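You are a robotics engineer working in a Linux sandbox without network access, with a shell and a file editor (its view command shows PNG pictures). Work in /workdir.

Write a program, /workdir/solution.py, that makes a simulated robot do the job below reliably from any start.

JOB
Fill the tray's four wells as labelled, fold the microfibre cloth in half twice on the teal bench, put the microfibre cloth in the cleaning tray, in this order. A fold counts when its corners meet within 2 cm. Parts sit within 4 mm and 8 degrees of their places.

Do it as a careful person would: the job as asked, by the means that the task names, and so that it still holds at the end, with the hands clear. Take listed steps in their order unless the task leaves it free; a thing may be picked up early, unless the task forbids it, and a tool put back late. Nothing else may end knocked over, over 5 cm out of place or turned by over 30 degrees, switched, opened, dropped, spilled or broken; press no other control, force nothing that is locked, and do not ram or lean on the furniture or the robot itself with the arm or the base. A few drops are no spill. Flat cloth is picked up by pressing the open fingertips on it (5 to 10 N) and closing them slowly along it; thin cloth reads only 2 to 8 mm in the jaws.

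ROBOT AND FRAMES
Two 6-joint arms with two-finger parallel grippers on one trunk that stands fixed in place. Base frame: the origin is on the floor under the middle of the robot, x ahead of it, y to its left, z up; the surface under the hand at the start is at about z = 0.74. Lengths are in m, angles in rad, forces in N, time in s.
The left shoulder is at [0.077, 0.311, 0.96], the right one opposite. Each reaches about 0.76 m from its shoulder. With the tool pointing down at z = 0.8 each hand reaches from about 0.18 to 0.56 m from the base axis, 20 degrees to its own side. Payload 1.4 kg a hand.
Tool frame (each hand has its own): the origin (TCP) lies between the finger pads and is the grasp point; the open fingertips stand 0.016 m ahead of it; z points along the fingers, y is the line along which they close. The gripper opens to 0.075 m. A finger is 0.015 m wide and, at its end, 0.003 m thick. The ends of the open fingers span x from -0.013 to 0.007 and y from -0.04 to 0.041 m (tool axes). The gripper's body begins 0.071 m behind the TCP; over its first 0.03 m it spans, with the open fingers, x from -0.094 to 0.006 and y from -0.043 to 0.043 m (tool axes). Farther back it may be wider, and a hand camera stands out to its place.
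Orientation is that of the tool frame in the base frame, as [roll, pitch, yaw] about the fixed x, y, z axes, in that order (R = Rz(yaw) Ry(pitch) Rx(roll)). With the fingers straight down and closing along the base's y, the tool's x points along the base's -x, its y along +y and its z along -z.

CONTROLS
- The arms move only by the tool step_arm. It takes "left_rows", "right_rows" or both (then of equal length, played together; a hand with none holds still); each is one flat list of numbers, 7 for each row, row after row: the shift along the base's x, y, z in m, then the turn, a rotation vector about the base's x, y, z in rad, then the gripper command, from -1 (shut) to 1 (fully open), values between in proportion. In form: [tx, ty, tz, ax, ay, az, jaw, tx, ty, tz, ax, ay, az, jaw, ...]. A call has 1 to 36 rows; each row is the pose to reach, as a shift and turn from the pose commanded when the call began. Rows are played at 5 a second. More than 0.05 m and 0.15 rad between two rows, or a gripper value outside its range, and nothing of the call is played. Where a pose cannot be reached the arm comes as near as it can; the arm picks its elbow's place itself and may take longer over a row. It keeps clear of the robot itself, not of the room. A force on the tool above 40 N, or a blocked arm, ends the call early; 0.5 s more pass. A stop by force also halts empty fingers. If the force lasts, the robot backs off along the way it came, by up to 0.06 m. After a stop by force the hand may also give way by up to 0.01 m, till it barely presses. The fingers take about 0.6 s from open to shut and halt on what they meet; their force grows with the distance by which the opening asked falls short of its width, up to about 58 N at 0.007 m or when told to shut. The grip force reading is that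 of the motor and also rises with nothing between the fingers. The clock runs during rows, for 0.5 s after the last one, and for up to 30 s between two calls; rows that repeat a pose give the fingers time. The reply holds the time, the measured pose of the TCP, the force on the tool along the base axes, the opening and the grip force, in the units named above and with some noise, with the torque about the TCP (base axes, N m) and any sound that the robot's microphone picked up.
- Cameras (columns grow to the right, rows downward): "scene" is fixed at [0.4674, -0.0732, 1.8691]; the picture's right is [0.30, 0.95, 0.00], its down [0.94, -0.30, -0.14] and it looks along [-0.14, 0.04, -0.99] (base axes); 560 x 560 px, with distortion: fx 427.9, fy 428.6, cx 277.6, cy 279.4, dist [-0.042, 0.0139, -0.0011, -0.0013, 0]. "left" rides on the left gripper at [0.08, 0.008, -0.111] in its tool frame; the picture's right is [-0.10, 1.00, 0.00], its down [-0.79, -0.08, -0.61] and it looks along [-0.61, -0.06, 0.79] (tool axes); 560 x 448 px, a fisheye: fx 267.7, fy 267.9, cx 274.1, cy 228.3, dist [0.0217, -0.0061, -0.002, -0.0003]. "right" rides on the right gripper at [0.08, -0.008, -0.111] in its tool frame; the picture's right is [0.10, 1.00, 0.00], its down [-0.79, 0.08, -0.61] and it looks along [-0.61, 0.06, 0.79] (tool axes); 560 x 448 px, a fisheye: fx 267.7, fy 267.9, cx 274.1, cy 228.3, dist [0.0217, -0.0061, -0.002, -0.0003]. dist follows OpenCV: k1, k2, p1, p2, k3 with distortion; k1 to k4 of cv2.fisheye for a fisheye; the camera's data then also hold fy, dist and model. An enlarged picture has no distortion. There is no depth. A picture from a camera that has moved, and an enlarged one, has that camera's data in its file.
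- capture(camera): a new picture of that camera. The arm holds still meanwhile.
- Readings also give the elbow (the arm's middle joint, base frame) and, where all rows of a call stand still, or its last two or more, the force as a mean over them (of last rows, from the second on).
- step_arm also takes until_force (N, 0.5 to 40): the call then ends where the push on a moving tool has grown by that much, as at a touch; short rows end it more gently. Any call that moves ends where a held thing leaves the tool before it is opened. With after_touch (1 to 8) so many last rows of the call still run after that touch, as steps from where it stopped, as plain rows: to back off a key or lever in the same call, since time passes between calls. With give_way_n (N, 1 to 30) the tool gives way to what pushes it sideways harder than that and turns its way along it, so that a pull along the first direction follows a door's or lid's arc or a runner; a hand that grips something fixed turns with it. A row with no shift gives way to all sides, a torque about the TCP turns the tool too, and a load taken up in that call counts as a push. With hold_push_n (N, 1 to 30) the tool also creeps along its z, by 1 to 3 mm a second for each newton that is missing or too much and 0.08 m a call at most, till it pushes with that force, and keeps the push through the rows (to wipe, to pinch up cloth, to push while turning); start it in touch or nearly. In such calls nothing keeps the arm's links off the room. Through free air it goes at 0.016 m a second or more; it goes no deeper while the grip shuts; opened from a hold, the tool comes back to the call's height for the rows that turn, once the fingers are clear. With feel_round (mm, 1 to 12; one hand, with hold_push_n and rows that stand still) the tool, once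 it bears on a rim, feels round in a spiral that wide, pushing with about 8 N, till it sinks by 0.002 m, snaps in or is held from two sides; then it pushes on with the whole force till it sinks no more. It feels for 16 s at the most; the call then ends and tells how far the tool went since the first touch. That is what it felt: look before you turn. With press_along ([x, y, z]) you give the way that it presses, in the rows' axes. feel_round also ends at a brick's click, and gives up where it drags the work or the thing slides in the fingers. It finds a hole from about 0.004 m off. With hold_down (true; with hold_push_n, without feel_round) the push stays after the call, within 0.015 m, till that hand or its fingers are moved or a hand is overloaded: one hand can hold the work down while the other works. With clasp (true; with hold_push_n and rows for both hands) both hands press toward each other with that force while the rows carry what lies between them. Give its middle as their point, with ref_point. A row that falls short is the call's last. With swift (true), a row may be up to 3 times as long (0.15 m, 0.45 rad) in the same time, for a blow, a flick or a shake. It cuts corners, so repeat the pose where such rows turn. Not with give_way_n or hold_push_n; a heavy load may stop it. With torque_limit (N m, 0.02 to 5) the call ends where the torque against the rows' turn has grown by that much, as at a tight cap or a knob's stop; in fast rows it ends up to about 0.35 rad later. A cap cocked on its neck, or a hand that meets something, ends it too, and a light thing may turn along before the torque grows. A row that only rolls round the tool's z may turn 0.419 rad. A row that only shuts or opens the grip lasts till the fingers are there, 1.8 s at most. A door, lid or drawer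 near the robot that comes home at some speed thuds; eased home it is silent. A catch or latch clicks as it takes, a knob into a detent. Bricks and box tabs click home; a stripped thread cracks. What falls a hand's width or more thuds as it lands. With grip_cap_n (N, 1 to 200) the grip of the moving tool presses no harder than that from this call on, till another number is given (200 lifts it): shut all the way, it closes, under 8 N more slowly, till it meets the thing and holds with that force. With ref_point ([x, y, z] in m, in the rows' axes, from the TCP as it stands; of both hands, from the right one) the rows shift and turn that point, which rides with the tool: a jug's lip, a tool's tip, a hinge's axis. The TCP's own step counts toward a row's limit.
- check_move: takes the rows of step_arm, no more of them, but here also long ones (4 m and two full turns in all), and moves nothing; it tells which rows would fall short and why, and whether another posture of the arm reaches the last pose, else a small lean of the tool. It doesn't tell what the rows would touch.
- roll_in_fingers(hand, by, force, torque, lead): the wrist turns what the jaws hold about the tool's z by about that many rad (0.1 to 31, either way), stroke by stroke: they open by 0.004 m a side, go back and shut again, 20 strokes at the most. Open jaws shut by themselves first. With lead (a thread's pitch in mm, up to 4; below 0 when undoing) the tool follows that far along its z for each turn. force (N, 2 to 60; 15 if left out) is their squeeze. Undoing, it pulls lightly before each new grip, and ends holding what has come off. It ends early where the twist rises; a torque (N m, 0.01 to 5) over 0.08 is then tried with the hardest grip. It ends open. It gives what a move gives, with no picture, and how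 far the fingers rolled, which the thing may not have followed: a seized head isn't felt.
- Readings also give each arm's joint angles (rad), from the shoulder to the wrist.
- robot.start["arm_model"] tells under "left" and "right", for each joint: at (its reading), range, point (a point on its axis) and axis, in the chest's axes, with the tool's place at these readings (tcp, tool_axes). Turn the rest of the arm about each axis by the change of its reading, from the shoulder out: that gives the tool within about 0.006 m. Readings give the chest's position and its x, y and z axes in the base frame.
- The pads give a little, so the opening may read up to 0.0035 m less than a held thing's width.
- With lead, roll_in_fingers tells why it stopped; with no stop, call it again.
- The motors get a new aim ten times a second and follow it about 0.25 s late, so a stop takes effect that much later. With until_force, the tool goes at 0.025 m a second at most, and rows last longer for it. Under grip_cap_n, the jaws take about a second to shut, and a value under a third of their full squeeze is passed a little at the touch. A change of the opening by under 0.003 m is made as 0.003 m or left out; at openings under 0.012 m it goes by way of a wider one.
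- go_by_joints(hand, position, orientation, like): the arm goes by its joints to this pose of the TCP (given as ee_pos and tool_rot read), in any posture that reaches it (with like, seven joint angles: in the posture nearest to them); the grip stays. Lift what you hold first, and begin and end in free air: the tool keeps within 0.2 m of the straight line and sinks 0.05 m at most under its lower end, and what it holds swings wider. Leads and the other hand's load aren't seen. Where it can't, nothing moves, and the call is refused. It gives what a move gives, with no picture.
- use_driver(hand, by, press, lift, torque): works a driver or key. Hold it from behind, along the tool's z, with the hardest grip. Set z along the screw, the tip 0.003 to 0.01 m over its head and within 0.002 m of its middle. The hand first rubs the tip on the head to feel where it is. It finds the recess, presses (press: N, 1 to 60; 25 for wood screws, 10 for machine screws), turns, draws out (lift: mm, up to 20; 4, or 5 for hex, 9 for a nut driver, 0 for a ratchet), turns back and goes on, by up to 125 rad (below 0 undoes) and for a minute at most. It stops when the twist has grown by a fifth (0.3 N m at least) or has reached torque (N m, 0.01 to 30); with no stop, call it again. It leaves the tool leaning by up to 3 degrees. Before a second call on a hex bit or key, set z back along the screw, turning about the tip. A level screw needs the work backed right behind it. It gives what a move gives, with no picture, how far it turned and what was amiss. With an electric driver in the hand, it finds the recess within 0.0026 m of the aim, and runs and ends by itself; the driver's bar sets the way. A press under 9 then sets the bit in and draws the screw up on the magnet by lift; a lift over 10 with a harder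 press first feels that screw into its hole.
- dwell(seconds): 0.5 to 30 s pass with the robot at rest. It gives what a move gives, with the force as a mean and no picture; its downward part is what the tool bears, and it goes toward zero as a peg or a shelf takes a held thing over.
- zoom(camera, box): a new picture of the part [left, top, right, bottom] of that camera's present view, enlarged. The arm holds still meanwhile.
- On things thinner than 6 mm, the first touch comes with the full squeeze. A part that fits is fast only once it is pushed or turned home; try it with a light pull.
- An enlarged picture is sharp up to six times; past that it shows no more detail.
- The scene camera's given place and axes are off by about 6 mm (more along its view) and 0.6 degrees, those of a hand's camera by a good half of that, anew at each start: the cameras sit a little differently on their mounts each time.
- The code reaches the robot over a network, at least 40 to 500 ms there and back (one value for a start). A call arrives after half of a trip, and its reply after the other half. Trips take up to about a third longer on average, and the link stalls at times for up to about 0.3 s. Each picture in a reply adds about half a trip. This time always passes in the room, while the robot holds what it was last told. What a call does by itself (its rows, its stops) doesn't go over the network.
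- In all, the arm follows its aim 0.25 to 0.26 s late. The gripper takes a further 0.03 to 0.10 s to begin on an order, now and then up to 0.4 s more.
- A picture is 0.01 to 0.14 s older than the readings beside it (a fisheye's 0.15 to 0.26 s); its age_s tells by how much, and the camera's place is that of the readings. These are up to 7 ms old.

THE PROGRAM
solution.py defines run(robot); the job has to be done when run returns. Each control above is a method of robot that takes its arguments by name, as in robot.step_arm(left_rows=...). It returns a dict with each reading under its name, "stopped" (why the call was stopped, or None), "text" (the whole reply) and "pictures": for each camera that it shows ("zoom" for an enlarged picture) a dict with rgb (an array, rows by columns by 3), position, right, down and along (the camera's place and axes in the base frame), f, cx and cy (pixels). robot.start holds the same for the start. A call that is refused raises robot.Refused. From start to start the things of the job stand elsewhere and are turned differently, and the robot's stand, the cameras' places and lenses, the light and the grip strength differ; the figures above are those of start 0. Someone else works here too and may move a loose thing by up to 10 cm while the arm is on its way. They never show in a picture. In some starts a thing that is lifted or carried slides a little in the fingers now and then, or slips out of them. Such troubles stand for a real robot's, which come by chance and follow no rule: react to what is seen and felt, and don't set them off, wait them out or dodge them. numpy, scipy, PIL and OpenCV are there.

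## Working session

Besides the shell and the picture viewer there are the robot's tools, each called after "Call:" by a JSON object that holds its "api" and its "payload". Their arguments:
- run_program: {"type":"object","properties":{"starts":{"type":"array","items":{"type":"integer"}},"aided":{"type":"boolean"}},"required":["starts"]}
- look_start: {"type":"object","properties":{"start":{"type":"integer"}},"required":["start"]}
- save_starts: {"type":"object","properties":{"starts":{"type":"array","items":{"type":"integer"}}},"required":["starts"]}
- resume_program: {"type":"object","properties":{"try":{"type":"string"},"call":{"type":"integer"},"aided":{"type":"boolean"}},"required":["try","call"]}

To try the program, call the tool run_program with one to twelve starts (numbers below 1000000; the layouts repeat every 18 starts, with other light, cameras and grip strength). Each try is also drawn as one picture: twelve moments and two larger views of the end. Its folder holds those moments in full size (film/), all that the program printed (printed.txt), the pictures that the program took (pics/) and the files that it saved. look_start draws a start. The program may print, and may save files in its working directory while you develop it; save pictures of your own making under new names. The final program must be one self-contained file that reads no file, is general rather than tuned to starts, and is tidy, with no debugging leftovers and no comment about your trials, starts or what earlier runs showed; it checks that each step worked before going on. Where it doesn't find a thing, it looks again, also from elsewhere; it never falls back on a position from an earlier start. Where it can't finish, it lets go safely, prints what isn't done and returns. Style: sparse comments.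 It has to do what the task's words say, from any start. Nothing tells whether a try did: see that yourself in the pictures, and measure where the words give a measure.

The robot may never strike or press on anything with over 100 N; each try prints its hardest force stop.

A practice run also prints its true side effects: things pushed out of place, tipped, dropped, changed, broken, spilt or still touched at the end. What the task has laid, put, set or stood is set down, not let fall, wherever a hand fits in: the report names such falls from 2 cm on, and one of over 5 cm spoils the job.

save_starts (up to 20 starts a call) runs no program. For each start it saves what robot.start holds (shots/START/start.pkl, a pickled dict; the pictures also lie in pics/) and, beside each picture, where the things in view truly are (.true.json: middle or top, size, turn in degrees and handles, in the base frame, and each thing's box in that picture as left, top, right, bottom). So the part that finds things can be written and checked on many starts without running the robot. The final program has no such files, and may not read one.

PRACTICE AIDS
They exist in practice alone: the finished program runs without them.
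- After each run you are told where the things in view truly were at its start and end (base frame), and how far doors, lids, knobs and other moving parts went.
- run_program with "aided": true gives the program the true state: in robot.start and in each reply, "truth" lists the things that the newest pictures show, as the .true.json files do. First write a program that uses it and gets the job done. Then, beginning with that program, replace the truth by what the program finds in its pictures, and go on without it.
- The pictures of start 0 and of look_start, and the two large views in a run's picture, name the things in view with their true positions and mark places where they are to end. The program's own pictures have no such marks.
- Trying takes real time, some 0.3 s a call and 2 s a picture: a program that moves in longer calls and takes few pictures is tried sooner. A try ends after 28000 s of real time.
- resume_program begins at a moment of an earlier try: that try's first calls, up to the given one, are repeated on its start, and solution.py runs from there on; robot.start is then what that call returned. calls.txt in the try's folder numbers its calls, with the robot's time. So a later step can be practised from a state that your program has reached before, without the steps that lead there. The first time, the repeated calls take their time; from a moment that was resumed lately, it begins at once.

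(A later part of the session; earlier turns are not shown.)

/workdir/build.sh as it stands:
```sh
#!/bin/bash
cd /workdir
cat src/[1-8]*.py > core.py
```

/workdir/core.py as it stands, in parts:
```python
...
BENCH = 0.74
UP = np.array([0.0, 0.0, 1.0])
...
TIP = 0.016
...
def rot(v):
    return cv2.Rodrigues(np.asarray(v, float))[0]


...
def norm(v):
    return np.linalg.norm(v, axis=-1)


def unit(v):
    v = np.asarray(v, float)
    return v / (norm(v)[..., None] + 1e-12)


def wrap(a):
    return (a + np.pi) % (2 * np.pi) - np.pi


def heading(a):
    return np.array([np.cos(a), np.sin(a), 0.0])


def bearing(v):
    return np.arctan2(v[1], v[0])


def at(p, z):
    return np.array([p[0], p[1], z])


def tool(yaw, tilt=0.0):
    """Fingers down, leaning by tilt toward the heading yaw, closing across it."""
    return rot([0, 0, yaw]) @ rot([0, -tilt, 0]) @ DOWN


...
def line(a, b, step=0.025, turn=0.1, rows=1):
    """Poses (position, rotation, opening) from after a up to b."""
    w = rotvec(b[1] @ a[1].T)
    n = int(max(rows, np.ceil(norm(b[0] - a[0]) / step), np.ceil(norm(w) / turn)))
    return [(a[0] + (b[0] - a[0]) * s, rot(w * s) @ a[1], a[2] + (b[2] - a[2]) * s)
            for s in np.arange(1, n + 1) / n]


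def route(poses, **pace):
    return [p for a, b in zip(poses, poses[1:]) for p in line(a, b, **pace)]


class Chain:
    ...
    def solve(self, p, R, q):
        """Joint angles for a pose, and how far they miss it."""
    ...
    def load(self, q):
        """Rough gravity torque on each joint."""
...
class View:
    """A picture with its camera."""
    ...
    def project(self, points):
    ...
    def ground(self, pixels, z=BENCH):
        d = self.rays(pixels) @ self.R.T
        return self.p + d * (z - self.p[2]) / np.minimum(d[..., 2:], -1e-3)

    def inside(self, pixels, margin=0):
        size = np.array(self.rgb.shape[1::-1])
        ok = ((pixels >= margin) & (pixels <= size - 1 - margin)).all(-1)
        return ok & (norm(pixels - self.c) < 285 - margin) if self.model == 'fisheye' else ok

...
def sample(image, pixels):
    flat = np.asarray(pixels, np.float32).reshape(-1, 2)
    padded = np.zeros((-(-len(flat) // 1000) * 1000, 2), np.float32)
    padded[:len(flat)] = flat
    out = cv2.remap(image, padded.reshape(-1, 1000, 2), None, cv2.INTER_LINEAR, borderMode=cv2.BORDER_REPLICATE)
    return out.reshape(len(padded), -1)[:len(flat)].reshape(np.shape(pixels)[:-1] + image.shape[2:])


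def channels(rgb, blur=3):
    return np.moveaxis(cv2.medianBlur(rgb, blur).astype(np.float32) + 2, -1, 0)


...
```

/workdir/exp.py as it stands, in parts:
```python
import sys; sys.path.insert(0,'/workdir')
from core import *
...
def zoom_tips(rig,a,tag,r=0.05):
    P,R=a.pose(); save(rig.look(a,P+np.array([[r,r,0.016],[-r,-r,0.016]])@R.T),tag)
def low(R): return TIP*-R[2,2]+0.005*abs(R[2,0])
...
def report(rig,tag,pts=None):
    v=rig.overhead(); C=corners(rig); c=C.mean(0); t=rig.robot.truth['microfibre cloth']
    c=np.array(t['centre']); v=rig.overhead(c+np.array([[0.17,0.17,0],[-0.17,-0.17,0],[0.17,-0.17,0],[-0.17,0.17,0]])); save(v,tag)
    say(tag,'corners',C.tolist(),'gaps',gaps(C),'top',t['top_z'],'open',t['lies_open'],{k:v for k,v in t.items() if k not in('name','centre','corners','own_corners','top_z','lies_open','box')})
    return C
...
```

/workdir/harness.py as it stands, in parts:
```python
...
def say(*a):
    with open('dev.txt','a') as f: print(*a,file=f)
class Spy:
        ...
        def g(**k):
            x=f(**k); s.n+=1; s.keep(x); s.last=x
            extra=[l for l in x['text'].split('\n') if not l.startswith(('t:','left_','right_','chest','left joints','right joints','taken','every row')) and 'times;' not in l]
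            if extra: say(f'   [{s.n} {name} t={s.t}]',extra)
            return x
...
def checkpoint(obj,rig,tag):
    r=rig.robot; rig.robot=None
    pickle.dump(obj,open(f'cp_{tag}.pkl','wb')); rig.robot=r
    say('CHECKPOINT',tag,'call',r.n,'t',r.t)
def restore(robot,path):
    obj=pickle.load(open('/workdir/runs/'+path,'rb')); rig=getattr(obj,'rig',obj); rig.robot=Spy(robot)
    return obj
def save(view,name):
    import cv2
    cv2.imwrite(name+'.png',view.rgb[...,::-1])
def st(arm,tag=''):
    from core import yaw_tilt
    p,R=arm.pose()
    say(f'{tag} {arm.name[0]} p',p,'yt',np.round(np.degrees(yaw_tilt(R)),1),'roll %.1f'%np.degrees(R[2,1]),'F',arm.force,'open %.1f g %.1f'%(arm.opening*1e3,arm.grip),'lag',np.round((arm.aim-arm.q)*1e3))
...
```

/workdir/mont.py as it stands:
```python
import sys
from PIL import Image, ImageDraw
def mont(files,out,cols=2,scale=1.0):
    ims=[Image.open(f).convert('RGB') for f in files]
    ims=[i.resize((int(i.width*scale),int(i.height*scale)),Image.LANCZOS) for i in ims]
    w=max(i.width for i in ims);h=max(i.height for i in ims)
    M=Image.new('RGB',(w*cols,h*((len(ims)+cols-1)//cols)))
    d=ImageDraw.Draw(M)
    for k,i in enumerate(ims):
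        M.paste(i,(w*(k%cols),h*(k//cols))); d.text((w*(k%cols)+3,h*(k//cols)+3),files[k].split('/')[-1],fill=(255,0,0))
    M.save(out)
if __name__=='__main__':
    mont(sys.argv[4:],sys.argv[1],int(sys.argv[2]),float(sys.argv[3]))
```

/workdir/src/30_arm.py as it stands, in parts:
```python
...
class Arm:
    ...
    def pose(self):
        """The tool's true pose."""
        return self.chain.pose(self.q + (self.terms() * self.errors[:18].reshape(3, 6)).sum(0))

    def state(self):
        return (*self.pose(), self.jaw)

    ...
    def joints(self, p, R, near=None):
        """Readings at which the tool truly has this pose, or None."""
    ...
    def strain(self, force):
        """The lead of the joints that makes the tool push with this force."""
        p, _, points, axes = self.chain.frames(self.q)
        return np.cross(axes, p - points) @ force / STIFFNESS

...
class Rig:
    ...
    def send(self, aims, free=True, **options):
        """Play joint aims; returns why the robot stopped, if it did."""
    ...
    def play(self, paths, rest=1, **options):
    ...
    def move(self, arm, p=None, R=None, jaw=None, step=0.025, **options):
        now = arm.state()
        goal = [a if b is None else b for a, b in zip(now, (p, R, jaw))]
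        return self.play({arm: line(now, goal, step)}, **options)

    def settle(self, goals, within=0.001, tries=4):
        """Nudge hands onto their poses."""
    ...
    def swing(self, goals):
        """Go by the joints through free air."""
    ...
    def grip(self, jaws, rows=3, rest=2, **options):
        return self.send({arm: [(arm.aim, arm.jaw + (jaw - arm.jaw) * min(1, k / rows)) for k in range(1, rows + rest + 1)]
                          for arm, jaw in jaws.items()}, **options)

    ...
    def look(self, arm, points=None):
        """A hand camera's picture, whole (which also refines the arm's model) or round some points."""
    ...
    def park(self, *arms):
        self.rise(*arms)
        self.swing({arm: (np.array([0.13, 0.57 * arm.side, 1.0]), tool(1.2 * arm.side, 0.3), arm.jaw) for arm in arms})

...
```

View /tmp/m.png

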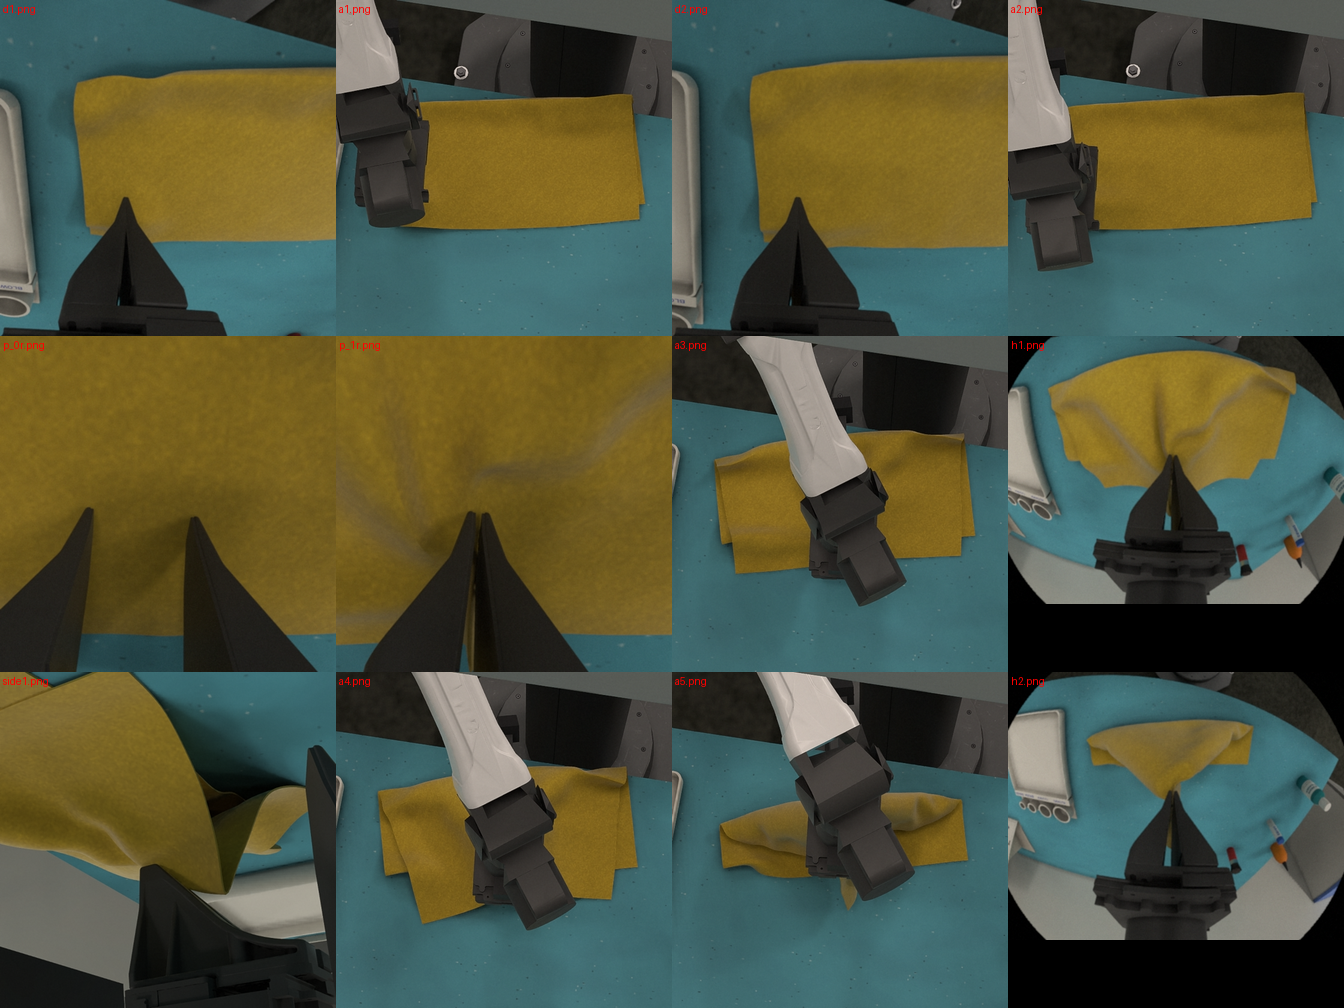

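```bash
cd /workdir && cat >> exp.py <<'E'
def sweep(rig,a,edge,inward,yaw,w=0.04,gap=0.006,force=6,thick=0.003,share=1.0,tilt=0.0,rows=10,tag='s',extra=0.0):
    R=tool(yaw,tilt); across=R[:,1]*np.sign(R[:,1]@inward)
    R=rot(np.cross(across,UP)*((thick+extra)/w))@R
    p=edge+across*(w/2-gap)
    rig.move(a,at(p,0.79),R,w); rig.settle({a:(at(p,0.79),R)},0.0015,2)
    rig.play({a:line(a.state(),(at(p,BENCH+thick/2+low(R)-0.0015),R,w),0.012)},free=False); st(a,'down')
    lead=a.strain(-force*UP)
    rig.send({a:[(a.aim+lead*k/4,w) for k in (1,2,3,4,4)]},free=False); st(a,'press'); zoom_tips(rig,a,tag+'0')
    P=a.pose()[0]; q0=a.joints(P,R,a.q); base=a.aim.copy()
    for part in ((1,rows//2+1),(rows//2+1,rows+1)):
        aims=[]
        for k in range(*part):
            s=k/rows; dq=a.joints(P+across*share*s*w/2,R,a.q)-q0
            aims.append((base+dq,w*(1-s)))
        rig.send({a:aims+aims[-1:]*2},free=False); st(a,'close'); zoom_tips(rig,a,tag+str(part[0]))
    rig.send({a:[(a.aim,0)]*3},free=False); st(a,'shut')
E
cat > solution.py <<'E'
import sys; sys.path.insert(0,'/workdir')
from exp import *
def run(robot):
    rig=restore(robot,'009_start14/cp_f1.pkl')
    L,Rr=rig.arms
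    C=report(rig,'a0'); ey=unit(C[0]-C[1]); ex=np.cross(ey,UP); yaw=bearing(ex)
    rig.swing({Rr:(np.array([0.37,-0.18,0.88]),tool(0),0.04),L:(np.array([0.35,0.12,0.88]),tool(0),0.04)})
    sweep(rig,Rr,C[1]-0.025*ex-0.003*ey,ey,yaw,tag='s',share=1.0)
    sweep(rig,L,C[0]-0.025*ex,-ey,yaw,tag='t',share=0.0)
    report(rig,'a1')
    rig.play({a:line(a.state(),(at(a.pose()[0],0.81)+ey*-a.side*0.02,tool(yaw),0),0.012) for a in rig.arms})
    for a in rig.arms: st(a,'lift'); zoom_tips(rig,a,'u'+a.name[0],0.08)
    report(rig,'a2')
E

```

```text
(no output)
```

Call:
{"api": "resume_program", "payload": {"try": "009_start14", "call": 66, "aided": true}}

```text
start 14: the program ran to its end; ended at 136 s after 32 calls; force stops 0; side effects: ct cloth is still touched; picture: runs/011_start14/film.png
truly, at the start (base frame, m): air blower middle [0.584, 0.35, 0.792], turned -96.0 degrees; screen cleaner middle [0.354, 0.275, 0.794], turned -32.0 degrees; dust brush middle [0.619, 0.184, 0.781], turned 59.0 degrees; swab tube middle [0.491, 0.25, 0.779], turned -61.0 degrees; microfibre cloth middle [0.489, -0.041, 0.742], its own corners [[0.31, 0.091, 0.741], [0.353, -0.218, 0.741], [0.668, -0.17, 0.741], [0.623, 0.131, 0.741]], 99% lying open; teal bench top [0.598, -0.375, 0.74], turned -90.0 degrees; tray top [0.413, -0.365, 0.744], turned -90.0 degrees; cleaning tray middle [0.45, -0.365, 0.754], turned -90.0 degrees
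truly, at the end (base frame, m): air blower middle [0.584, 0.35, 0.792], turned -96.0 degrees; screen cleaner middle [0.354, 0.275, 0.794], turned -32.0 degrees; dust brush middle [0.619, 0.184, 0.781], turned 59.0 degrees; swab tube middle [0.491, 0.25, 0.779], turned -61.0 degrees; microfibre cloth middle [0.341, -0.059, 0.753], its own corners [[0.361, 0.071, 0.799], [0.4, -0.193, 0.741], [0.432, -0.195, 0.796], [0.387, 0.076, 0.812]], 46% lying open; teal bench top [0.598, -0.375, 0.74], turned -90.0 degrees; tray top [0.413, -0.365, 0.744], turned -90.0 degrees; cleaning tray middle [0.45, -0.365, 0.754], turned -90.0 degrees
```

```bash
cd /workdir/runs/011_start14 && cat dev.txt | cut -c1-330; python3 ../../mont.py /tmp/m.png 4 0.6 s0.png s1.png s6.png ur.png t0.png t1.png t6.png ul.png
```

```text
a0 corners [[0.359, 0.111, 0.741], [0.4, -0.2, 0.741], [0.441, -0.201, 0.741], [0.379, 0.107, 0.741]] gaps [314 323  20  41 308 314] top 0.769 open 0.5 {}
down r p [ 0.3614 -0.1955  0.7597] yt [ 7.4 -2.4] roll 4.0 F [0.4 0.3 8.1] open 40.3 g 0.1 lag [-10.  34.  15. -58. -17.  13.]
press r p [ 0.3614 -0.1958  0.7589] yt [ 7.3 -2.4] roll 3.9 F [-1.1  0.4 12.8] open 40.3 g 0.0 lag [ -9.  55.  25. -83.  -9.  10.]
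close r p [ 0.362  -0.1985  0.7584] yt [ 6.5 -2.4] roll 3.2 F [-1.3 -3.6 14. ] open 18.5 g 2.9 lag [ 16.  59.  17. -81. -21.  28.]
close r p [ 0.3622 -0.1974  0.7585] yt [ 6.5 -2.2] roll 1.8 F [-0.5 -5.5 15.5] open 2.6 g 22.3 lag [ 29.  63.  12. -82. -45.  40.]
shut r p [ 0.3622 -0.1972  0.7586] yt [ 6.5 -2.2] roll 1.8 F [-0.3 -6.8 15. ] open 2.6 g 22.4 lag [ 29.  63.  12. -82. -45.  40.]
down l p [0.3346 0.0965 0.7587] yt [ 7.8 -0.1] roll -3.9 F [-1.3 -0.3  6.8] open 40.0 g 0.3 lag [ -7.  28.  13. -37.  16.  14.]
press l p [0.3345 0.0968 0.758 ] yt [ 7.9 -0.1] roll -3.8 F [-0.9 -1.6 12.2] open 39.6 g 0.0 lag [ -7.  50.  25. -49.  34.  10.]
close l p [0.3356 0.0929 0.7579] yt [ 8.5 -0.4] roll -5.0 F [-2.   0.  11.2] open 18.5 g 4.7 lag [ -5.  48.  25. -37.  53.   2.]
close l p [0.335  0.0893 0.7587] yt [ 8.5 -0.8] roll -6.1 F [-1.  -1.3 12.1] open 1.9 g 56.1 lag [ -5.  50.  23. -29.  73.   1.]
shut l p [0.335  0.0894 0.7587] yt [ 8.5 -0.8] roll -6.2 F [-1.6 -1.  12.2] open 1.9 g 55.6 lag [ -5.  51.  21. -27.  74.   1.]
a1 corners [[0.354, 0.091, 0.748], [0.4, -0.193, 0.741], [0.441, -0.195, 0.743], [0.38, 0.1, 0.759]] gaps [288 299  30  41 294 302] top 0.765 open 0.46 {}
lift l p [0.3408 0.068  0.8104] yt [8.1 0.5] roll -0.4 F [-1.   0.7 -2.6] open 1.9 g 56.4 lag [  9. -31. -20.  24.  19.   7.]
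lift r p [ 0.3565 -0.1754  0.8079] yt [ 7.6 -0.8] roll 0.1 F [ 0.7 -1.2 -2. ] open 2.2 g 22.7 lag [ 11. -32. -16.  21.  24.  17.]
a2 corners [[0.361, 0.071, 0.799], [0.4, -0.193, 0.741], [0.432, -0.195, 0.796], [0.387, 0.076, 0.812]] gaps [273 275  29  64 279 275] top 0.812 open 0.46 {}
```

View /tmp/m.png

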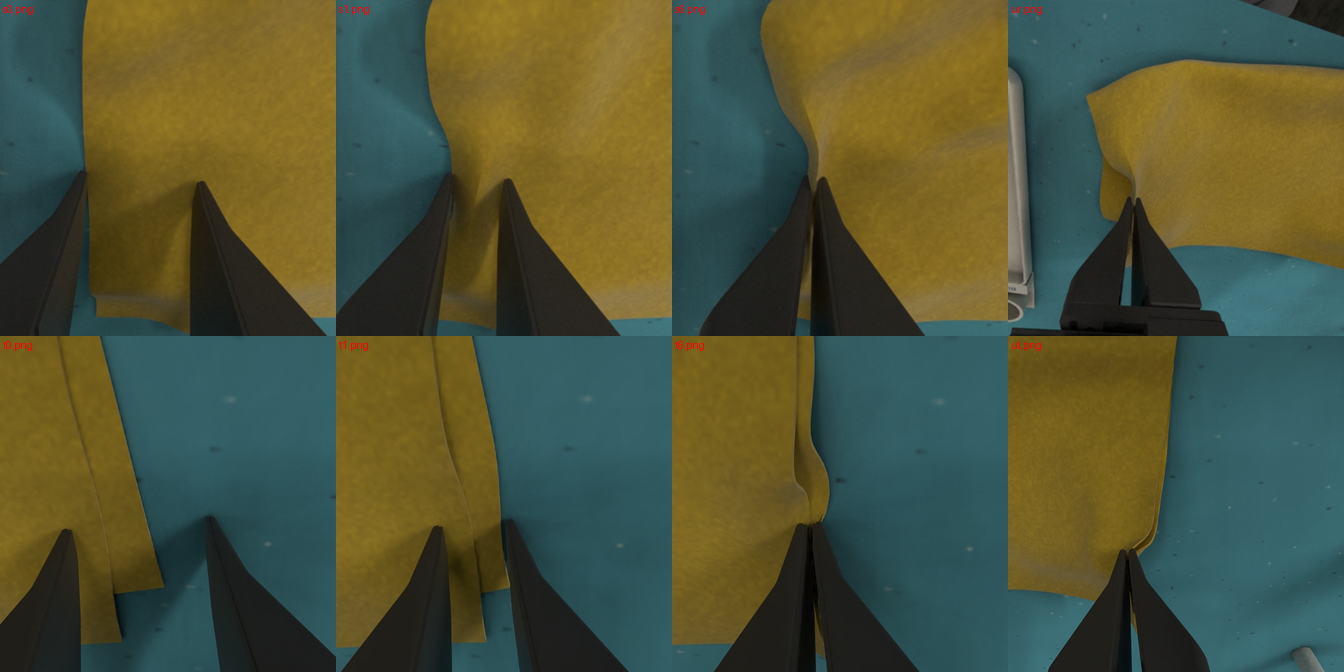

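```bash
cd /workdir && cat >> exp.py <<'E'
def scoop(rig,goals,w=0.026,gap=0.006,force=4,thick=0.0015,share=0.0,rows=8,tag='s',stages=2,extra=0.0):
    plan={}
    for a,(edge,inward,R) in goals.items():
        across=R[:,1]*np.sign(R[:,1]@inward)
        R=rot(np.cross(across,UP)*((thick+extra)/w))@R
        plan[a]=(edge+across*(w/2-gap),R,across)
    rig.play({a:line(a.state(),(at(p,0.78),R,w)) for a,(p,R,_) in plan.items()})
    rig.settle({a:(at(p,0.78),R) for a,(p,R,_) in plan.items()},0.0015,2)
    rig.play({a:line(a.state(),(at(p,BENCH+thick/2+low(R)),R,w),0.012) for a,(p,R,_) in plan.items()},free=False)
    for a in plan: st(a,'down'); say('   off',np.round((a.pose()[0]-plan[a][0])[:2]*1e3,1))
    rig.send({a:[(a.aim+a.strain(-force*UP)*k/3,w) for k in (1,2,3,3)] for a in plan},free=False)
    base={}
    for a,(p,R,across) in plan.items():
        st(a,'press'); P=a.pose()[0]
        if stages: zoom_tips(rig,a,tag+a.name[0]+'0',0.03)
        base[a]=(a.aim.copy(),a.joints(P+across*share*w/2,R,a.q)-a.joints(P,R,a.q))
    for n,part in enumerate(np.array_split(np.arange(1,rows+1),max(stages,1))):
        ks=list(part)+[part[-1]]*3
        s=rig.send({a:[(b+dq*k/rows,w*(1-k/rows)) for k in ks] for a,(b,dq) in base.items()},free=False)
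        for a in plan:
            st(a,'close')
            if stages: zoom_tips(rig,a,tag+a.name[0]+str(n+1),0.03)
    if s: rig.send({a:[(a.aim,0)]*3 for a in plan},free=False)
E
cat > solution.py <<'E'
import sys; sys.path.insert(0,'/workdir')
from exp import *
def run(robot):
    rig=restore(robot,'007_start14/cp_cal.pkl')
    L,Rr=rig.arms
    nl,nr,fr,fl=C=report(rig,'a0')
    ey=unit(nl-nr); ex=np.cross(ey,UP); yaw=bearing(ex)
    G={L:(nl-0.02*ey,ex,tool(yaw-np.pi/2)),Rr:(nr+0.02*ey,ex,tool(yaw+np.pi/2))}
    rig.swing({a:(at(g[0],0.87),g[2],0.026) for a,g in G.items()})
    scoop(rig,G,stages=3,rows=9)
    report(rig,'a1')
    d=norm(L.pose()[0]-Rr.pose()[0])
    def go(pts,step=0.02,yc=-0.03):
        return rig.play({a:route([a.state()]+[(np.array([x,yc+a.side*d/2,z]),tool(-a.side*np.pi/2),0) for x,z in pts],step=step) for a in G})
    go([(0.33,0.82),(0.31,0.92),(0.30,0.95)]); C=report(rig,'a2')
    for a in G: st(a,'hang'); save(rig.look(a),'h'+a.name[0])
    checkpoint(rig,rig,'hang')
    xf=(C[2,0]+C[3,0])/2; yc=(C[2,1]+C[3,1])/2; xm=xf-0.158
    go([(xm,0.91),(xm+0.07,0.87),(xf-0.04,0.81),(xf-0.015,0.77)],0.012,yc); report(rig,'a3')
    for a in G: st(a,'laid'); zoom_tips(rig,a,'l'+a.name[0])
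    rig.grip({a:0.014 for a in G})
    for a in G: zoom_tips(rig,a,'o'+a.name[0])
    rig.play({a:route([a.state(),(at(a.pose()[0],0.765)+[0.025,0,0],a.pose()[1],0.014),(at(a.pose()[0],0.82)+[0.02,0,0],a.pose()[1],0.014)],step=0.01) for a in G})
    for a in G: zoom_tips(rig,a,'r'+a.name[0],0.08)
    rig.park(*G); report(rig,'a4')
    checkpoint(rig,rig,'f1')
E

```

```text
(no output)
```

Call:
{"api": "resume_program", "payload": {"try": "007_start14", "call": 31, "aided": true}}

```text
start 14: the program crashed; ended at 64 s after 27 calls; force stops 0; side effects: ct cloth is still touched; picture: runs/012_start14/film.png
truly, at the start (base frame, m): air blower middle [0.584, 0.35, 0.792], turned -96.0 degrees; screen cleaner middle [0.354, 0.275, 0.794], turned -32.0 degrees; dust brush middle [0.619, 0.184, 0.781], turned 59.0 degrees; swab tube middle [0.491, 0.25, 0.779], turned -61.0 degrees; microfibre cloth middle [0.489, -0.041, 0.742], its own corners [[0.31, 0.091, 0.741], [0.353, -0.218, 0.741], [0.668, -0.17, 0.741], [0.623, 0.131, 0.741]], 99% lying open; teal bench top [0.598, -0.375, 0.74], turned -90.0 degrees; tray top [0.413, -0.365, 0.744], turned -90.0 degrees; cleaning tray middle [0.45, -0.365, 0.754], turned -90.0 degrees
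truly, at the end (base frame, m): air blower middle [0.584, 0.35, 0.792], turned -96.0 degrees; screen cleaner middle [0.354, 0.275, 0.794], turned -32.0 degrees; dust brush middle [0.619, 0.184, 0.781], turned 59.0 degrees; swab tube middle [0.491, 0.25, 0.779], turned -61.0 degrees; microfibre cloth middle [0.401, -0.093, 0.787], its own corners [[0.264, 0.014, 0.741], [0.309, -0.18, 0.937], [0.509, -0.262, 0.756], [0.564, 0.026, 0.741]], 70% lying open; teal bench top [0.598, -0.375, 0.74], turned -90.0 degrees; tray top [0.413, -0.365, 0.744], turned -90.0 degrees; cleaning tray middle [0.45, -0.365, 0.754], turned -90.0 degrees
Traceback (most recent call last):
  File "solution.py", line 19, in run
    go([(xm,0.91),(xm+0.07,0.87),(xf-0.04,0.81),(xf-0.015,0.77)],0.012,yc); report(rig,'a3')
    ~~^^^^^^^^^^^^^^^^^^^^^^^^^^^^^^^^^^^^^^^^^^^^^^^^^^^^^^^^^^^^^^^^^^^^
  File "solution.py", line 14, in go
    return rig.play({a:route([a.state()]+[(np.array([x,yc+a.side*d/2,z]),tool(-a.side*np.pi/2),0) for x,z in pts],step=step) for a in G})
           ~~~~~~~~^^^^^^^^^^^^^^^^^^^^^^^^^^^^^^^^^^^^^^^^^^^^^^^^^^^^^^^^^^^^^^^^^^^^^^^^^^^^^^^^^^^^^^^^^^^^^^^^^^^^^^^^^^^^^^^^^^^^^^
  File "/workdir/core.py", line 527, in play
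    aims[arm] = arm.aims(path[:-1] + ease if far else path)
                ~~~~~~~~^^^^^^^^^^^^^^^^^^^^^^^^^^^^^^^^^^^
  File "/workdir/core.py", line 420, in aims
    raise OutOfReach(f'the {self.name} hand cannot reach {np.round(p, 2)}')
core.OutOfReach: the left hand cannot reach [0.47 0.02 0.84]
```

```bash
cd /workdir/runs/012_start14 && cat dev.txt | cut -c1-330; tail -4 printed.txt; python3 ../../mont.py /tmp/m.png 4 0.55 sl?.png sr?.png $(ls ll.png ol.png lr.png or.png hl.png a2.png a3.png a4.png 2>/dev/null)
```

```text
a0 corners [[0.31, 0.091, 0.741], [0.353, -0.218, 0.741], [0.668, -0.17, 0.741], [0.623, 0.131, 0.741]] gaps [312 443 316 319 441 304] top 0.753 open 0.99 {}
down l p [0.3163 0.0739 0.7584] yt [-82.3  -0.4] roll 2.6 F [ 0.  -1.4  5.1] open 25.9 g 0.1 lag [ -9.  31.  12. -33. -18. -13.]
   off [-3.3  1.8]
down r p [ 0.3546 -0.1983  0.7594] yt [98.2 -0.3] roll -2.7 F [-0.8  0.7  3.9] open 25.5 g 0.2 lag [ -9.  25.  13. -41.  15. -14.]
   off [-2.6 -1.1]
press l p [0.3161 0.0738 0.7579] yt [-82.3  -0.3] roll 2.5 F [-1.3 -1.7  9.7] open 25.9 g 0.1 lag [ -9.  48.  18. -40. -30. -12.]
press r p [ 0.3544 -0.1989  0.7577] yt [98.2 -0.4] roll -2.6 F [-1.6  1.6  9.7] open 25.5 g 0.0 lag [ -9.  34.  20. -36.  -3. -12.]
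   [11 step_arm t=51.3] ['stopped in row 3 (right hand): the held thing left the tool; the commanded pose is now the measured one']
close l p [0.317  0.075  0.7581] yt [-82.2  -0.4] roll 2.6 F [-0.4 -1.   5.7] open 17.0 g 5.6 lag [0. 0. 0. 0. 0. 0.]
close r p [ 0.3565 -0.1989  0.7589] yt [98.2 -0.4] roll -3.1 F [-1.1  0.6  5.6] open 16.6 g 6.5 lag [0. 0. 0. 0. 0. 0.]
close l p [0.3157 0.0752 0.7582] yt [-82.3  -0.6] roll 2.3 F [-2.3  0.3 13.7] open 9.2 g 15.6 lag [ -8.  47.  20. -49. -31. -10.]
close r p [ 0.3563 -0.1999  0.7584] yt [98.1 -0.9] roll -3.2 F [-2.4  1.  11.4] open 9.2 g 18.2 lag [ -8.  35.  18. -29. -11. -12.]
   [17 step_arm t=56.0] ['stopped in row 1 (right hand): the held thing left the tool; the commanded pose is now the measured one']
close l p [0.315  0.0773 0.7599] yt [-82.2  -1. ] roll 2.2 F [0.  0.1 1.5] open 3.0 g 5.4 lag [0. 0. 0. 0. 0. 0.]
close r p [ 0.3593 -0.2     0.7589] yt [98.2 -1. ] roll -3.9 F [-1.7  0.6  5.6] open 6.3 g 0.0 lag [0. 0. 0. 0. 0. 0.]
a1 corners [[0.309, 0.087, 0.741], [0.37, -0.215, 0.744], [0.652, -0.194, 0.741], [0.621, 0.121, 0.741]] gaps [308 443 314 283 419 317] top 0.756 open 0.96 {}
a2 corners [[0.264, 0.014, 0.741], [0.309, -0.18, 0.937], [0.509, -0.262, 0.756], [0.564, 0.026, 0.741]] gaps [279 369 300 282 382 294] top 0.943 open 0.7 {}
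hang l p [0.2983 0.1078 0.9467] yt [-89.7   0.8] roll -0.8 F [ 0.6 -0.8 -2.4] open 0.0 g 41.7 lag [  9. -27. -33.  34.  -7.  11.]
hang r p [ 0.3022 -0.1682  0.9526] yt [90.4  0.8] roll -0.7 F [ 0.7 -1.  -1.7] open 1.9 g 53.1 lag [  9. -24. -27.  29. -18.  20.]
CHECKPOINT hang call 27 t 62.7
                ~~~~~~~~^^^^^^^^^^^^^^^^^^^^^^^^^^^^^^^^^^^
  File "/workdir/core.py", line 420, in aims
    raise OutOfReach(f'the {self.name} hand cannot reach {np.round(p, 2)}')
core.OutOfReach: the left hand cannot reach [0.47 0.02 0.84]
```

View /tmp/m.png

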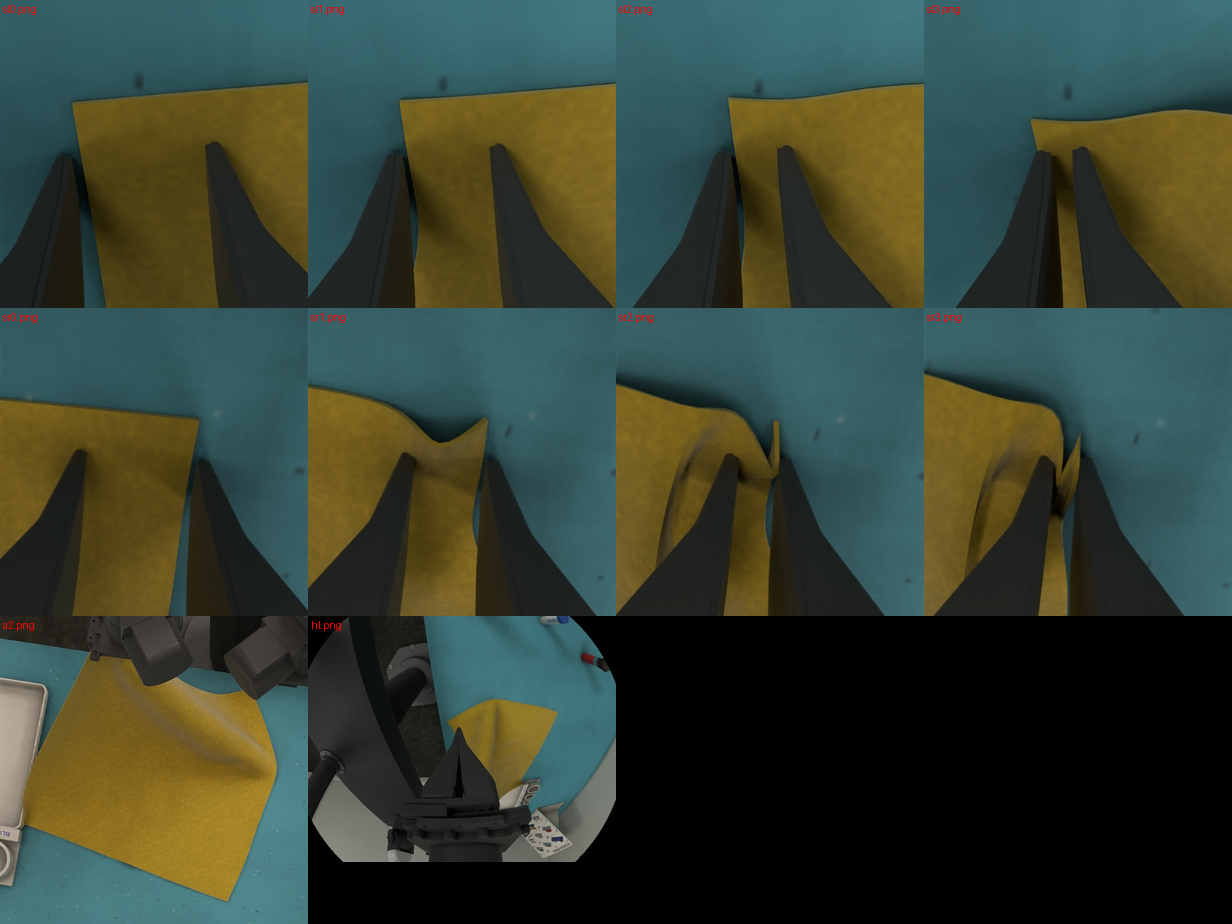

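```bash
cd /workdir && cat > solution.py <<'E'
import sys; sys.path.insert(0,'/workdir')
from exp import *
def run(robot):
    rig=restore(robot,'009_start14/cp_f1.pkl')
    L,a=rig.arms
    rig.swing({a:(np.array([0.37,-0.18,0.88]),tool(0),0.04)})
    def probe(x,y,roll,w,tag):
        R=rot([np.radians(roll),0,0])@tool(0.1); p=np.array([x,y,0.775])
        rig.move(a,p,R,w); rig.settle({a:(p,R)},0.002,1)
        out=[]; 
        rig.play({a:line(a.state(),(at(p,0.7605),R,w),0.012)},free=False); b=a.aim.copy(); s=a.strain(-UP)
        for f in (0,2,4,6,8,12,16):
            rig.send({a:[(b+s*f,w)]*3},free=False); P,Q=a.pose()
            tips=P+np.array([[0,w/2,TIP],[0,-w/2,TIP]])@Q.T
            out.append('%.0f:%.1f/%.1f'%(a.force[2],*((tips[:,2]-BENCH)*1e3)))
        say(tag,roll,' '.join(out))
        rig.move(a,p,R,w)
    probe(0.47,-0.16,0,0.04,'bench')
    probe(0.47,-0.16,4,0.04,'bench')
    probe(0.47,-0.16,-4,0.04,'bench')
    probe(0.47,-0.16,0,0.0,'bench shut')
    probe(0.425,-0.16,0,0.04,'one')
    probe(0.425,-0.16,4,0.04,'one')
    probe(0.36,-0.16,0,0.04,'two')
    probe(0.36,-0.16,4,0.04,'two')
    probe(0.36,-0.24,0,0.0,'bench shut')
E

```

```text
(no output)
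```

Call:
{"api": "resume_program", "payload": {"try": "009_start14", "call": 66, "aided": true}}

```text
start 14: the program ran to its end; ended at 241 s after 100 calls; force stops 0; side effects: none; picture: runs/013_start14/film.png
truly, at the start (base frame, m): air blower middle [0.584, 0.35, 0.792], turned -96.0 degrees; screen cleaner middle [0.354, 0.275, 0.794], turned -32.0 degrees; dust brush middle [0.619, 0.184, 0.781], turned 59.0 degrees; swab tube middle [0.491, 0.25, 0.779], turned -61.0 degrees; microfibre cloth middle [0.489, -0.041, 0.742], its own corners [[0.31, 0.091, 0.741], [0.353, -0.218, 0.741], [0.668, -0.17, 0.741], [0.623, 0.131, 0.741]], 99% lying open; teal bench top [0.598, -0.375, 0.74], turned -90.0 degrees; tray top [0.413, -0.365, 0.744], turned -90.0 degrees; cleaning tray middle [0.45, -0.365, 0.754], turned -90.0 degrees
truly, at the end (base frame, m): air blower middle [0.584, 0.35, 0.792], turned -96.0 degrees; screen cleaner middle [0.354, 0.275, 0.794], turned -32.0 degrees; dust brush middle [0.619, 0.184, 0.781], turned 59.0 degrees; swab tube middle [0.491, 0.25, 0.779], turned -61.0 degrees; microfibre cloth middle [0.335, -0.061, 0.744], its own corners [[0.359, 0.111, 0.741], [0.4, -0.199, 0.741], [0.442, -0.201, 0.741], [0.379, 0.107, 0.741]], 50% lying open; teal bench top [0.598, -0.375, 0.74], turned -90.0 degrees; tray top [0.413, -0.365, 0.744], turned -90.0 degrees; cleaning tray middle [0.45, -0.365, 0.754], turned -90.0 degrees; green pad middle [0.523, -0.6, 0.744], turned 0.0 degrees; white phone middle [0.383, -0.64, 0.745], turned -90.0 degrees
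```

```bash
cd /workdir/runs/013_start14; cat dev.txt | cut -c1-330; tail -3 printed.txt
```

```text
bench 0 6:1.5/1.6 6:1.2/1.3 8:0.9/1.0 10:0.6/0.7 12:0.3/0.4 15:-0.5/-0.4 19:-1.2/-1.1
bench 4 2:10.1/7.2 2:5.7/2.9 6:3.8/1.0 8:3.3/0.7 10:3.1/0.5 14:2.4/-0.2 17:1.6/-1.0
bench -4 5:1.8/4.8 7:1.5/4.6 9:1.0/3.9 10:0.6/3.5 12:0.3/3.2 15:-0.5/2.3 18:-0.9/1.7
bench shut 0 2:9.0/9.0 2:3.4/3.4 6:1.0/1.0 8:0.7/0.7 10:0.5/0.5 13:-0.6/-0.6 16:-1.2/-1.2
one 0 1:4.3/4.5 3:3.4/3.5 6:2.8/3.0 8:2.2/2.3 10:2.0/2.1 14:1.5/1.6 17:1.0/1.1
one 4 2:6.7/3.9 3:5.9/3.2 6:5.4/2.7 8:4.8/2.1 10:4.5/1.9 14:4.1/1.5 18:3.5/0.9
two 0 2:4.5/4.5 4:3.8/3.8 7:3.4/3.4 8:3.1/3.1 10:2.8/2.8 14:2.7/2.6 19:2.1/2.1
two 4 7:6.6/3.9 8:6.3/3.7 9:6.0/3.5 12:5.7/3.2 14:5.5/3.0 17:4.9/2.4 20:4.3/1.9
bench shut 0 2:4.3/4.3 4:1.4/1.4 6:1.2/1.2 8:0.9/0.9 10:0.5/0.5 14:0.1/0.1 18:-0.1/-0.1
```

```bash
cd /workdir/runs && python3 ../mont.py /tmp/m.png 2 1.0 012_start14/sr1.png 012_start14/sr2.png 009_start14/lr.png 009_start14/ll.png
```

```text
(no output)
```

View /tmp/m.png

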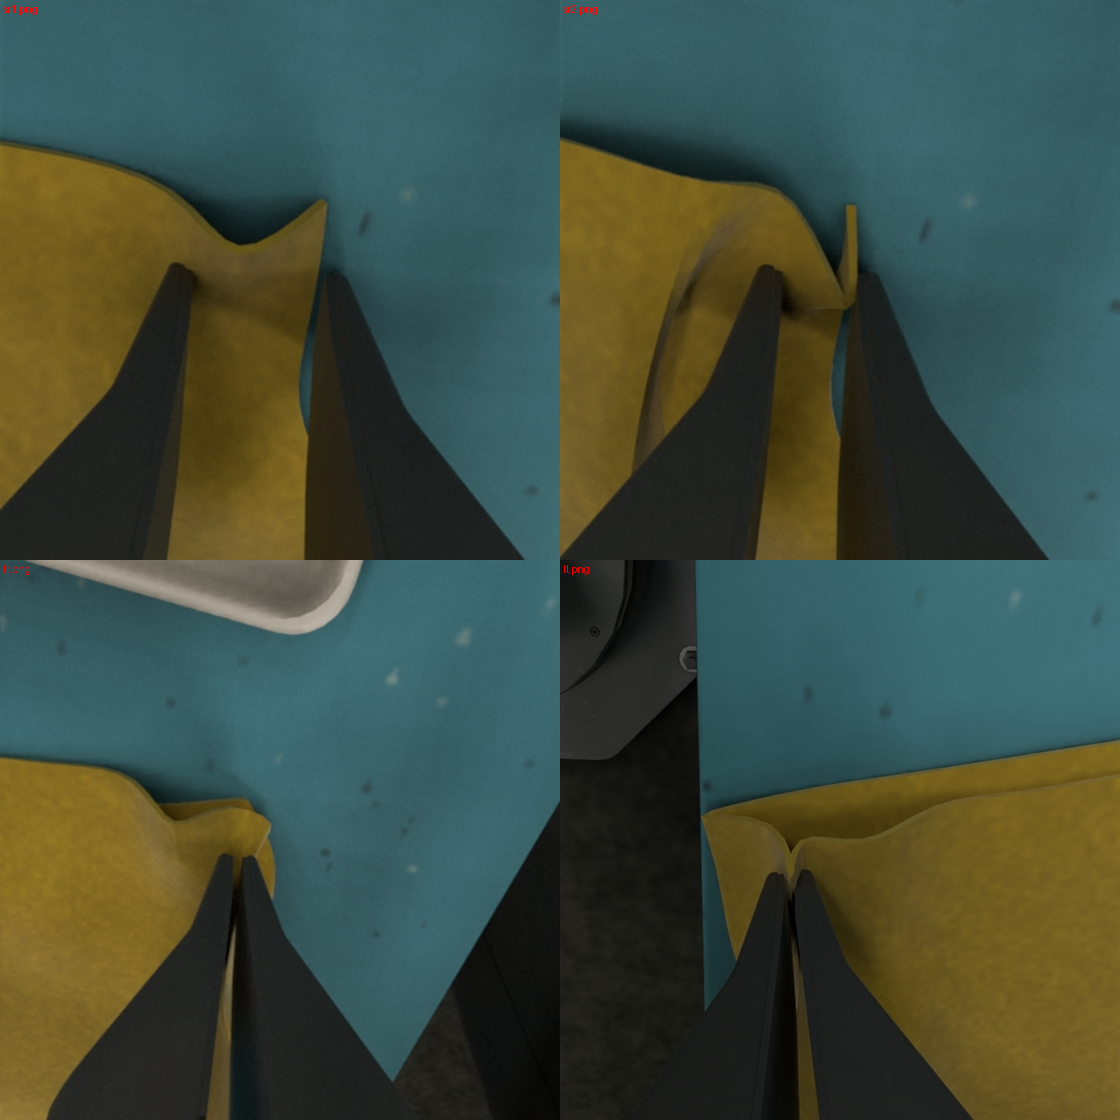

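```bash
cd /workdir && cat > tmp/col.py <<'E'
import sys; sys.path.insert(0,'/workdir')
from core import *
import pickle,json,glob
np.set_printoptions(precision=2,suppress=True,linewidth=200)
for s in range(18):
    S=pickle.load(open(f'shots/{s}/start.pkl','rb')); T={t['name']:t for t in json.load(open(f'shots/{s}/pics/000_scene.true.json'))['things']}
    out=[]
    for cam in ('scene','left','right'):
        v=View(S['pictures'][cam]); C=np.array(T['microfibre cloth']['own_corners']); c=C.mean(0)
        u=np.random.default_rng(0).uniform(-0.1,0.1,(300,3))*[1,1,0]+c
        px=v.project(u); px=px[v.inside(px,3)]
        col=sample(v.rgb,px).astype(float); col=col[(col[:,2]<0.7*col[:,1])]
        if len(col)>10: m=np.median(col,0); out.append('%s %3.0f g/r %.2f b/g %.2f'%(cam[0],m[0],m[1]/m[0],m[2]/m[1]))
    v=View(S['pictures']['scene']); b=T['air blower']['box']; P=v.rgb[b[1]:b[3],b[0]:b[2]].reshape(-1,3).astype(float); P=P[P[:,2]<0.5*P[:,0]]
    m=np.median(P,0) if len(P) else np.ones(3)
    print(s,' | '.join(out),'| blower %3.0f g/r %.2f b/g %.2f'%(m[0],m[1]/m[0],m[2]/m[1]))
E
python3 tmp/col.py
```

```text
0 s 198 g/r 0.79 b/g 0.28 | l 233 g/r 0.85 b/g 0.45 | r 213 g/r 0.85 b/g 0.36 | blower 151 g/r 0.58 b/g 0.31
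1 s 199 g/r 0.82 b/g 0.32 | l 226 g/r 0.87 b/g 0.59 | r 200 g/r 0.86 b/g 0.41 | blower 157 g/r 0.59 b/g 0.35
2 s 194 g/r 0.84 b/g 0.33 | l 196 g/r 0.84 b/g 0.39 | r 178 g/r 0.81 b/g 0.35 | blower 145 g/r 0.59 b/g 0.35
3 s 221 g/r 0.85 b/g 0.32 | l 210 g/r 0.89 b/g 0.56 | r 192 g/r 0.82 b/g 0.41 | blower 162 g/r 0.61 b/g 0.37
4 s 190 g/r 0.85 b/g 0.33 | l 217 g/r 0.83 b/g 0.39 | r 197 g/r 0.82 b/g 0.38 | blower 138 g/r 0.59 b/g 0.33
5 s 194 g/r 0.86 b/g 0.32 | l 208 g/r 0.93 b/g 0.59 | r 191 g/r 0.88 b/g 0.43 | blower 142 g/r 0.61 b/g 0.37
6 s 226 g/r 0.82 b/g 0.32 | l 216 g/r 0.87 b/g 0.49 | r 203 g/r 0.82 b/g 0.38 | blower 170 g/r 0.59 b/g 0.34
7 s 185 g/r 0.81 b/g 0.30 | l 184 g/r 0.85 b/g 0.46 | r 161 g/r 0.83 b/g 0.37 | blower 137 g/r 0.58 b/g 0.30
8 s 177 g/r 0.87 b/g 0.33 | l 166 g/r 0.86 b/g 0.42 | r 200 g/r 0.84 b/g 0.37 | blower 102 g/r 0.62 b/g 0.36
9 s 199 g/r 0.91 b/g 0.36 | l 235 g/r 0.86 b/g 0.53 | r 232 g/r 0.83 b/g 0.43 | blower 165 g/r 0.65 b/g 0.37
10 s 192 g/r 0.85 b/g 0.33 | l 181 g/r 0.83 b/g 0.35 | r 203 g/r 0.82 b/g 0.37 | blower  96 g/r 0.59 b/g 0.33
11 s 177 g/r 0.83 b/g 0.33 | l 181 g/r 0.86 b/g 0.37 | r 193 g/r 0.82 b/g 0.35 | blower 142 g/r 0.58 b/g 0.42
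12 s 175 g/r 0.83 b/g 0.33 | l 216 g/r 0.89 b/g 0.58 | r 172 g/r 0.87 b/g 0.42 | blower 139 g/r 0.61 b/g 0.38
13 s 187 g/r 0.83 b/g 0.30 | l 162 g/r 0.87 b/g 0.35 | r 239 g/r 0.86 b/g 0.39 | blower 141 g/r 0.60 b/g 0.31
14 s 148 g/r 0.79 b/g 0.29 | l 152 g/r 0.84 b/g 0.38 | r 146 g/r 0.82 b/g 0.34 | blower 106 g/r 0.56 b/g 0.32
15 s 206 g/r 0.85 b/g 0.33 | l 216 g/r 0.86 b/g 0.56 | r 225 g/r 0.85 b/g 0.38 | blower 154 g/r 0.60 b/g 0.37
16 s 183 g/r 0.87 b/g 0.35 | l 175 g/r 0.90 b/g 0.41 | r 174 g/r 0.86 b/g 0.38 | blower 129 g/r 0.62 b/g 0.36
17 s 177 g/r 0.81 b/g 0.31 | l 180 g/r 0.81 b/g 0.36 | r 190 g/r 0.78 b/g 0.34 | blower 134 g/r 0.56 b/g 0.29
```

```bash
cd /workdir && cat > src/60_sheet.py <<'E'
# ---------------------------------------------------------------- seeing the cloth

def yellow(rgb):
    r, g, b = channels(rgb)
    return (b < 0.7 * g) & (g > 0.66 * r) & (g < 1.04 * r) & (r > 35)


def cloth_mask(view):
    mask = ndimage.binary_opening(yellow(view.rgb))
    labels, count = ndimage.label(mask)
    if not count:
        return mask
    return ndimage.binary_fill_holes(labels == np.bincount(labels.ravel())[1:].argmax() + 1)


def outline(view, z=BENCH + 0.001):
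    """The cloth's outline on the bench, counter-clockwise, or None."""
    mask = cloth_mask(view)
    if mask.sum() < 200:
        return None
    fine = cv2.resize(cv2.GaussianBlur(mask.astype(np.float32), (0, 0), 0.6), None, fx=2, fy=2) > 0.4
    contour = max(cv2.findContours(fine.astype(np.uint8), cv2.RETR_EXTERNAL, cv2.CHAIN_APPROX_NONE)[0], key=len)
    points = view.ground(contour[:, 0] / 2 - 0.25, z)
    return points if cv2.contourArea(points[:, :2].astype(np.float32), True) > 0 else points[::-1]


def sharp_corner(points, outward):
    """The outline's corner that sticks out farthest in a direction."""
    i = np.argmax(points @ outward)
    ring = np.roll(points, -i, 0)
    lines = []
    for side in (ring[:len(ring) // 2], ring[:len(ring) // 2:-1]):
        reach = np.maximum.accumulate(norm(side - ring[0]))
        near = side[(reach > 0.003) & (reach < 0.016), :2]
        if len(near) < 5:
            return ring[0]
        lines.append((near.mean(0), np.linalg.svd(near - near.mean(0), full_matrices=False)[2][0]))
    (a, u), (b, v) = lines
    M = np.array([u, -v]).T
    if abs(np.linalg.det(M)) < 0.5:
        return ring[0]
    corner = at(a + u * np.linalg.solve(M, b - a)[0], ring[0, 2])
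    return corner if norm(corner - ring[0]) < 0.005 else ring[0]


def quad(points, ahead=0.0):
    """Corners near left, near right, far right and far left, as seen along the heading ahead."""
    turn = np.radians(cv2.minAreaRect(points[:, :2].astype(np.float32) * 1000)[2])
    turn = ahead + wrap(4 * (turn - ahead)) / 4
    return np.array([sharp_corner(points, heading(turn + k * np.pi / 4)) for k in (3, 5, 7, 1)])


E
./build.sh; cat > tmp/chk.py <<'E'
import sys; sys.path.insert(0,'/workdir')
from core import *
import pickle,glob
np.set_printoptions(precision=1,suppress=True,linewidth=200)
for f in sorted(glob.glob('runs/006*/cloth.pkl')):
    v,C=pickle.load(open(f,'rb')); Q=quad(outline(v))
    print(f,((Q-C)[:,:2]*1e3).ravel(), 'side %.1f %.1f'%(norm(C[0]-C[3])*1e3,norm(C[1]-C[2])*1e3))
E
python3 tmp/chk.py
```

```text
runs/006_start1/cloth.pkl [ -9.4   1.2  -6.3   3.8  -9.5   6.5 -12.5   4.4] side 316.4 318.8
runs/006_start11/cloth.pkl [-16.8  -0.5 -17.4   1.4 -19.5   0.3 -18.6  -2. ] side 315.0 319.0
runs/006_start12/cloth.pkl [-5.8  3.4 -4.9  5.  -7.5  4.6 -6.9  2. ] side 315.4 318.4
runs/006_start14/cloth.pkl [-3.9 -0.4 -4.3  1.  -6.4  0.2 -5.4 -1.7] side 315.5 318.6
runs/006_start17/cloth.pkl [-5.  -0.3 -4.5  0.8 -5.8  0.9 -6.4  0.3] side 316.1 319.0
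runs/006_start20/cloth.pkl [10.7  1.3 11.7  1.4 10.9  2.9 10.1  1.9] side 315.7 318.8
runs/006_start4/cloth.pkl [ 9.2 -3.1  8.4 -0.   5.2 -1.   5.9 -3.7] side 316.0 319.0
```

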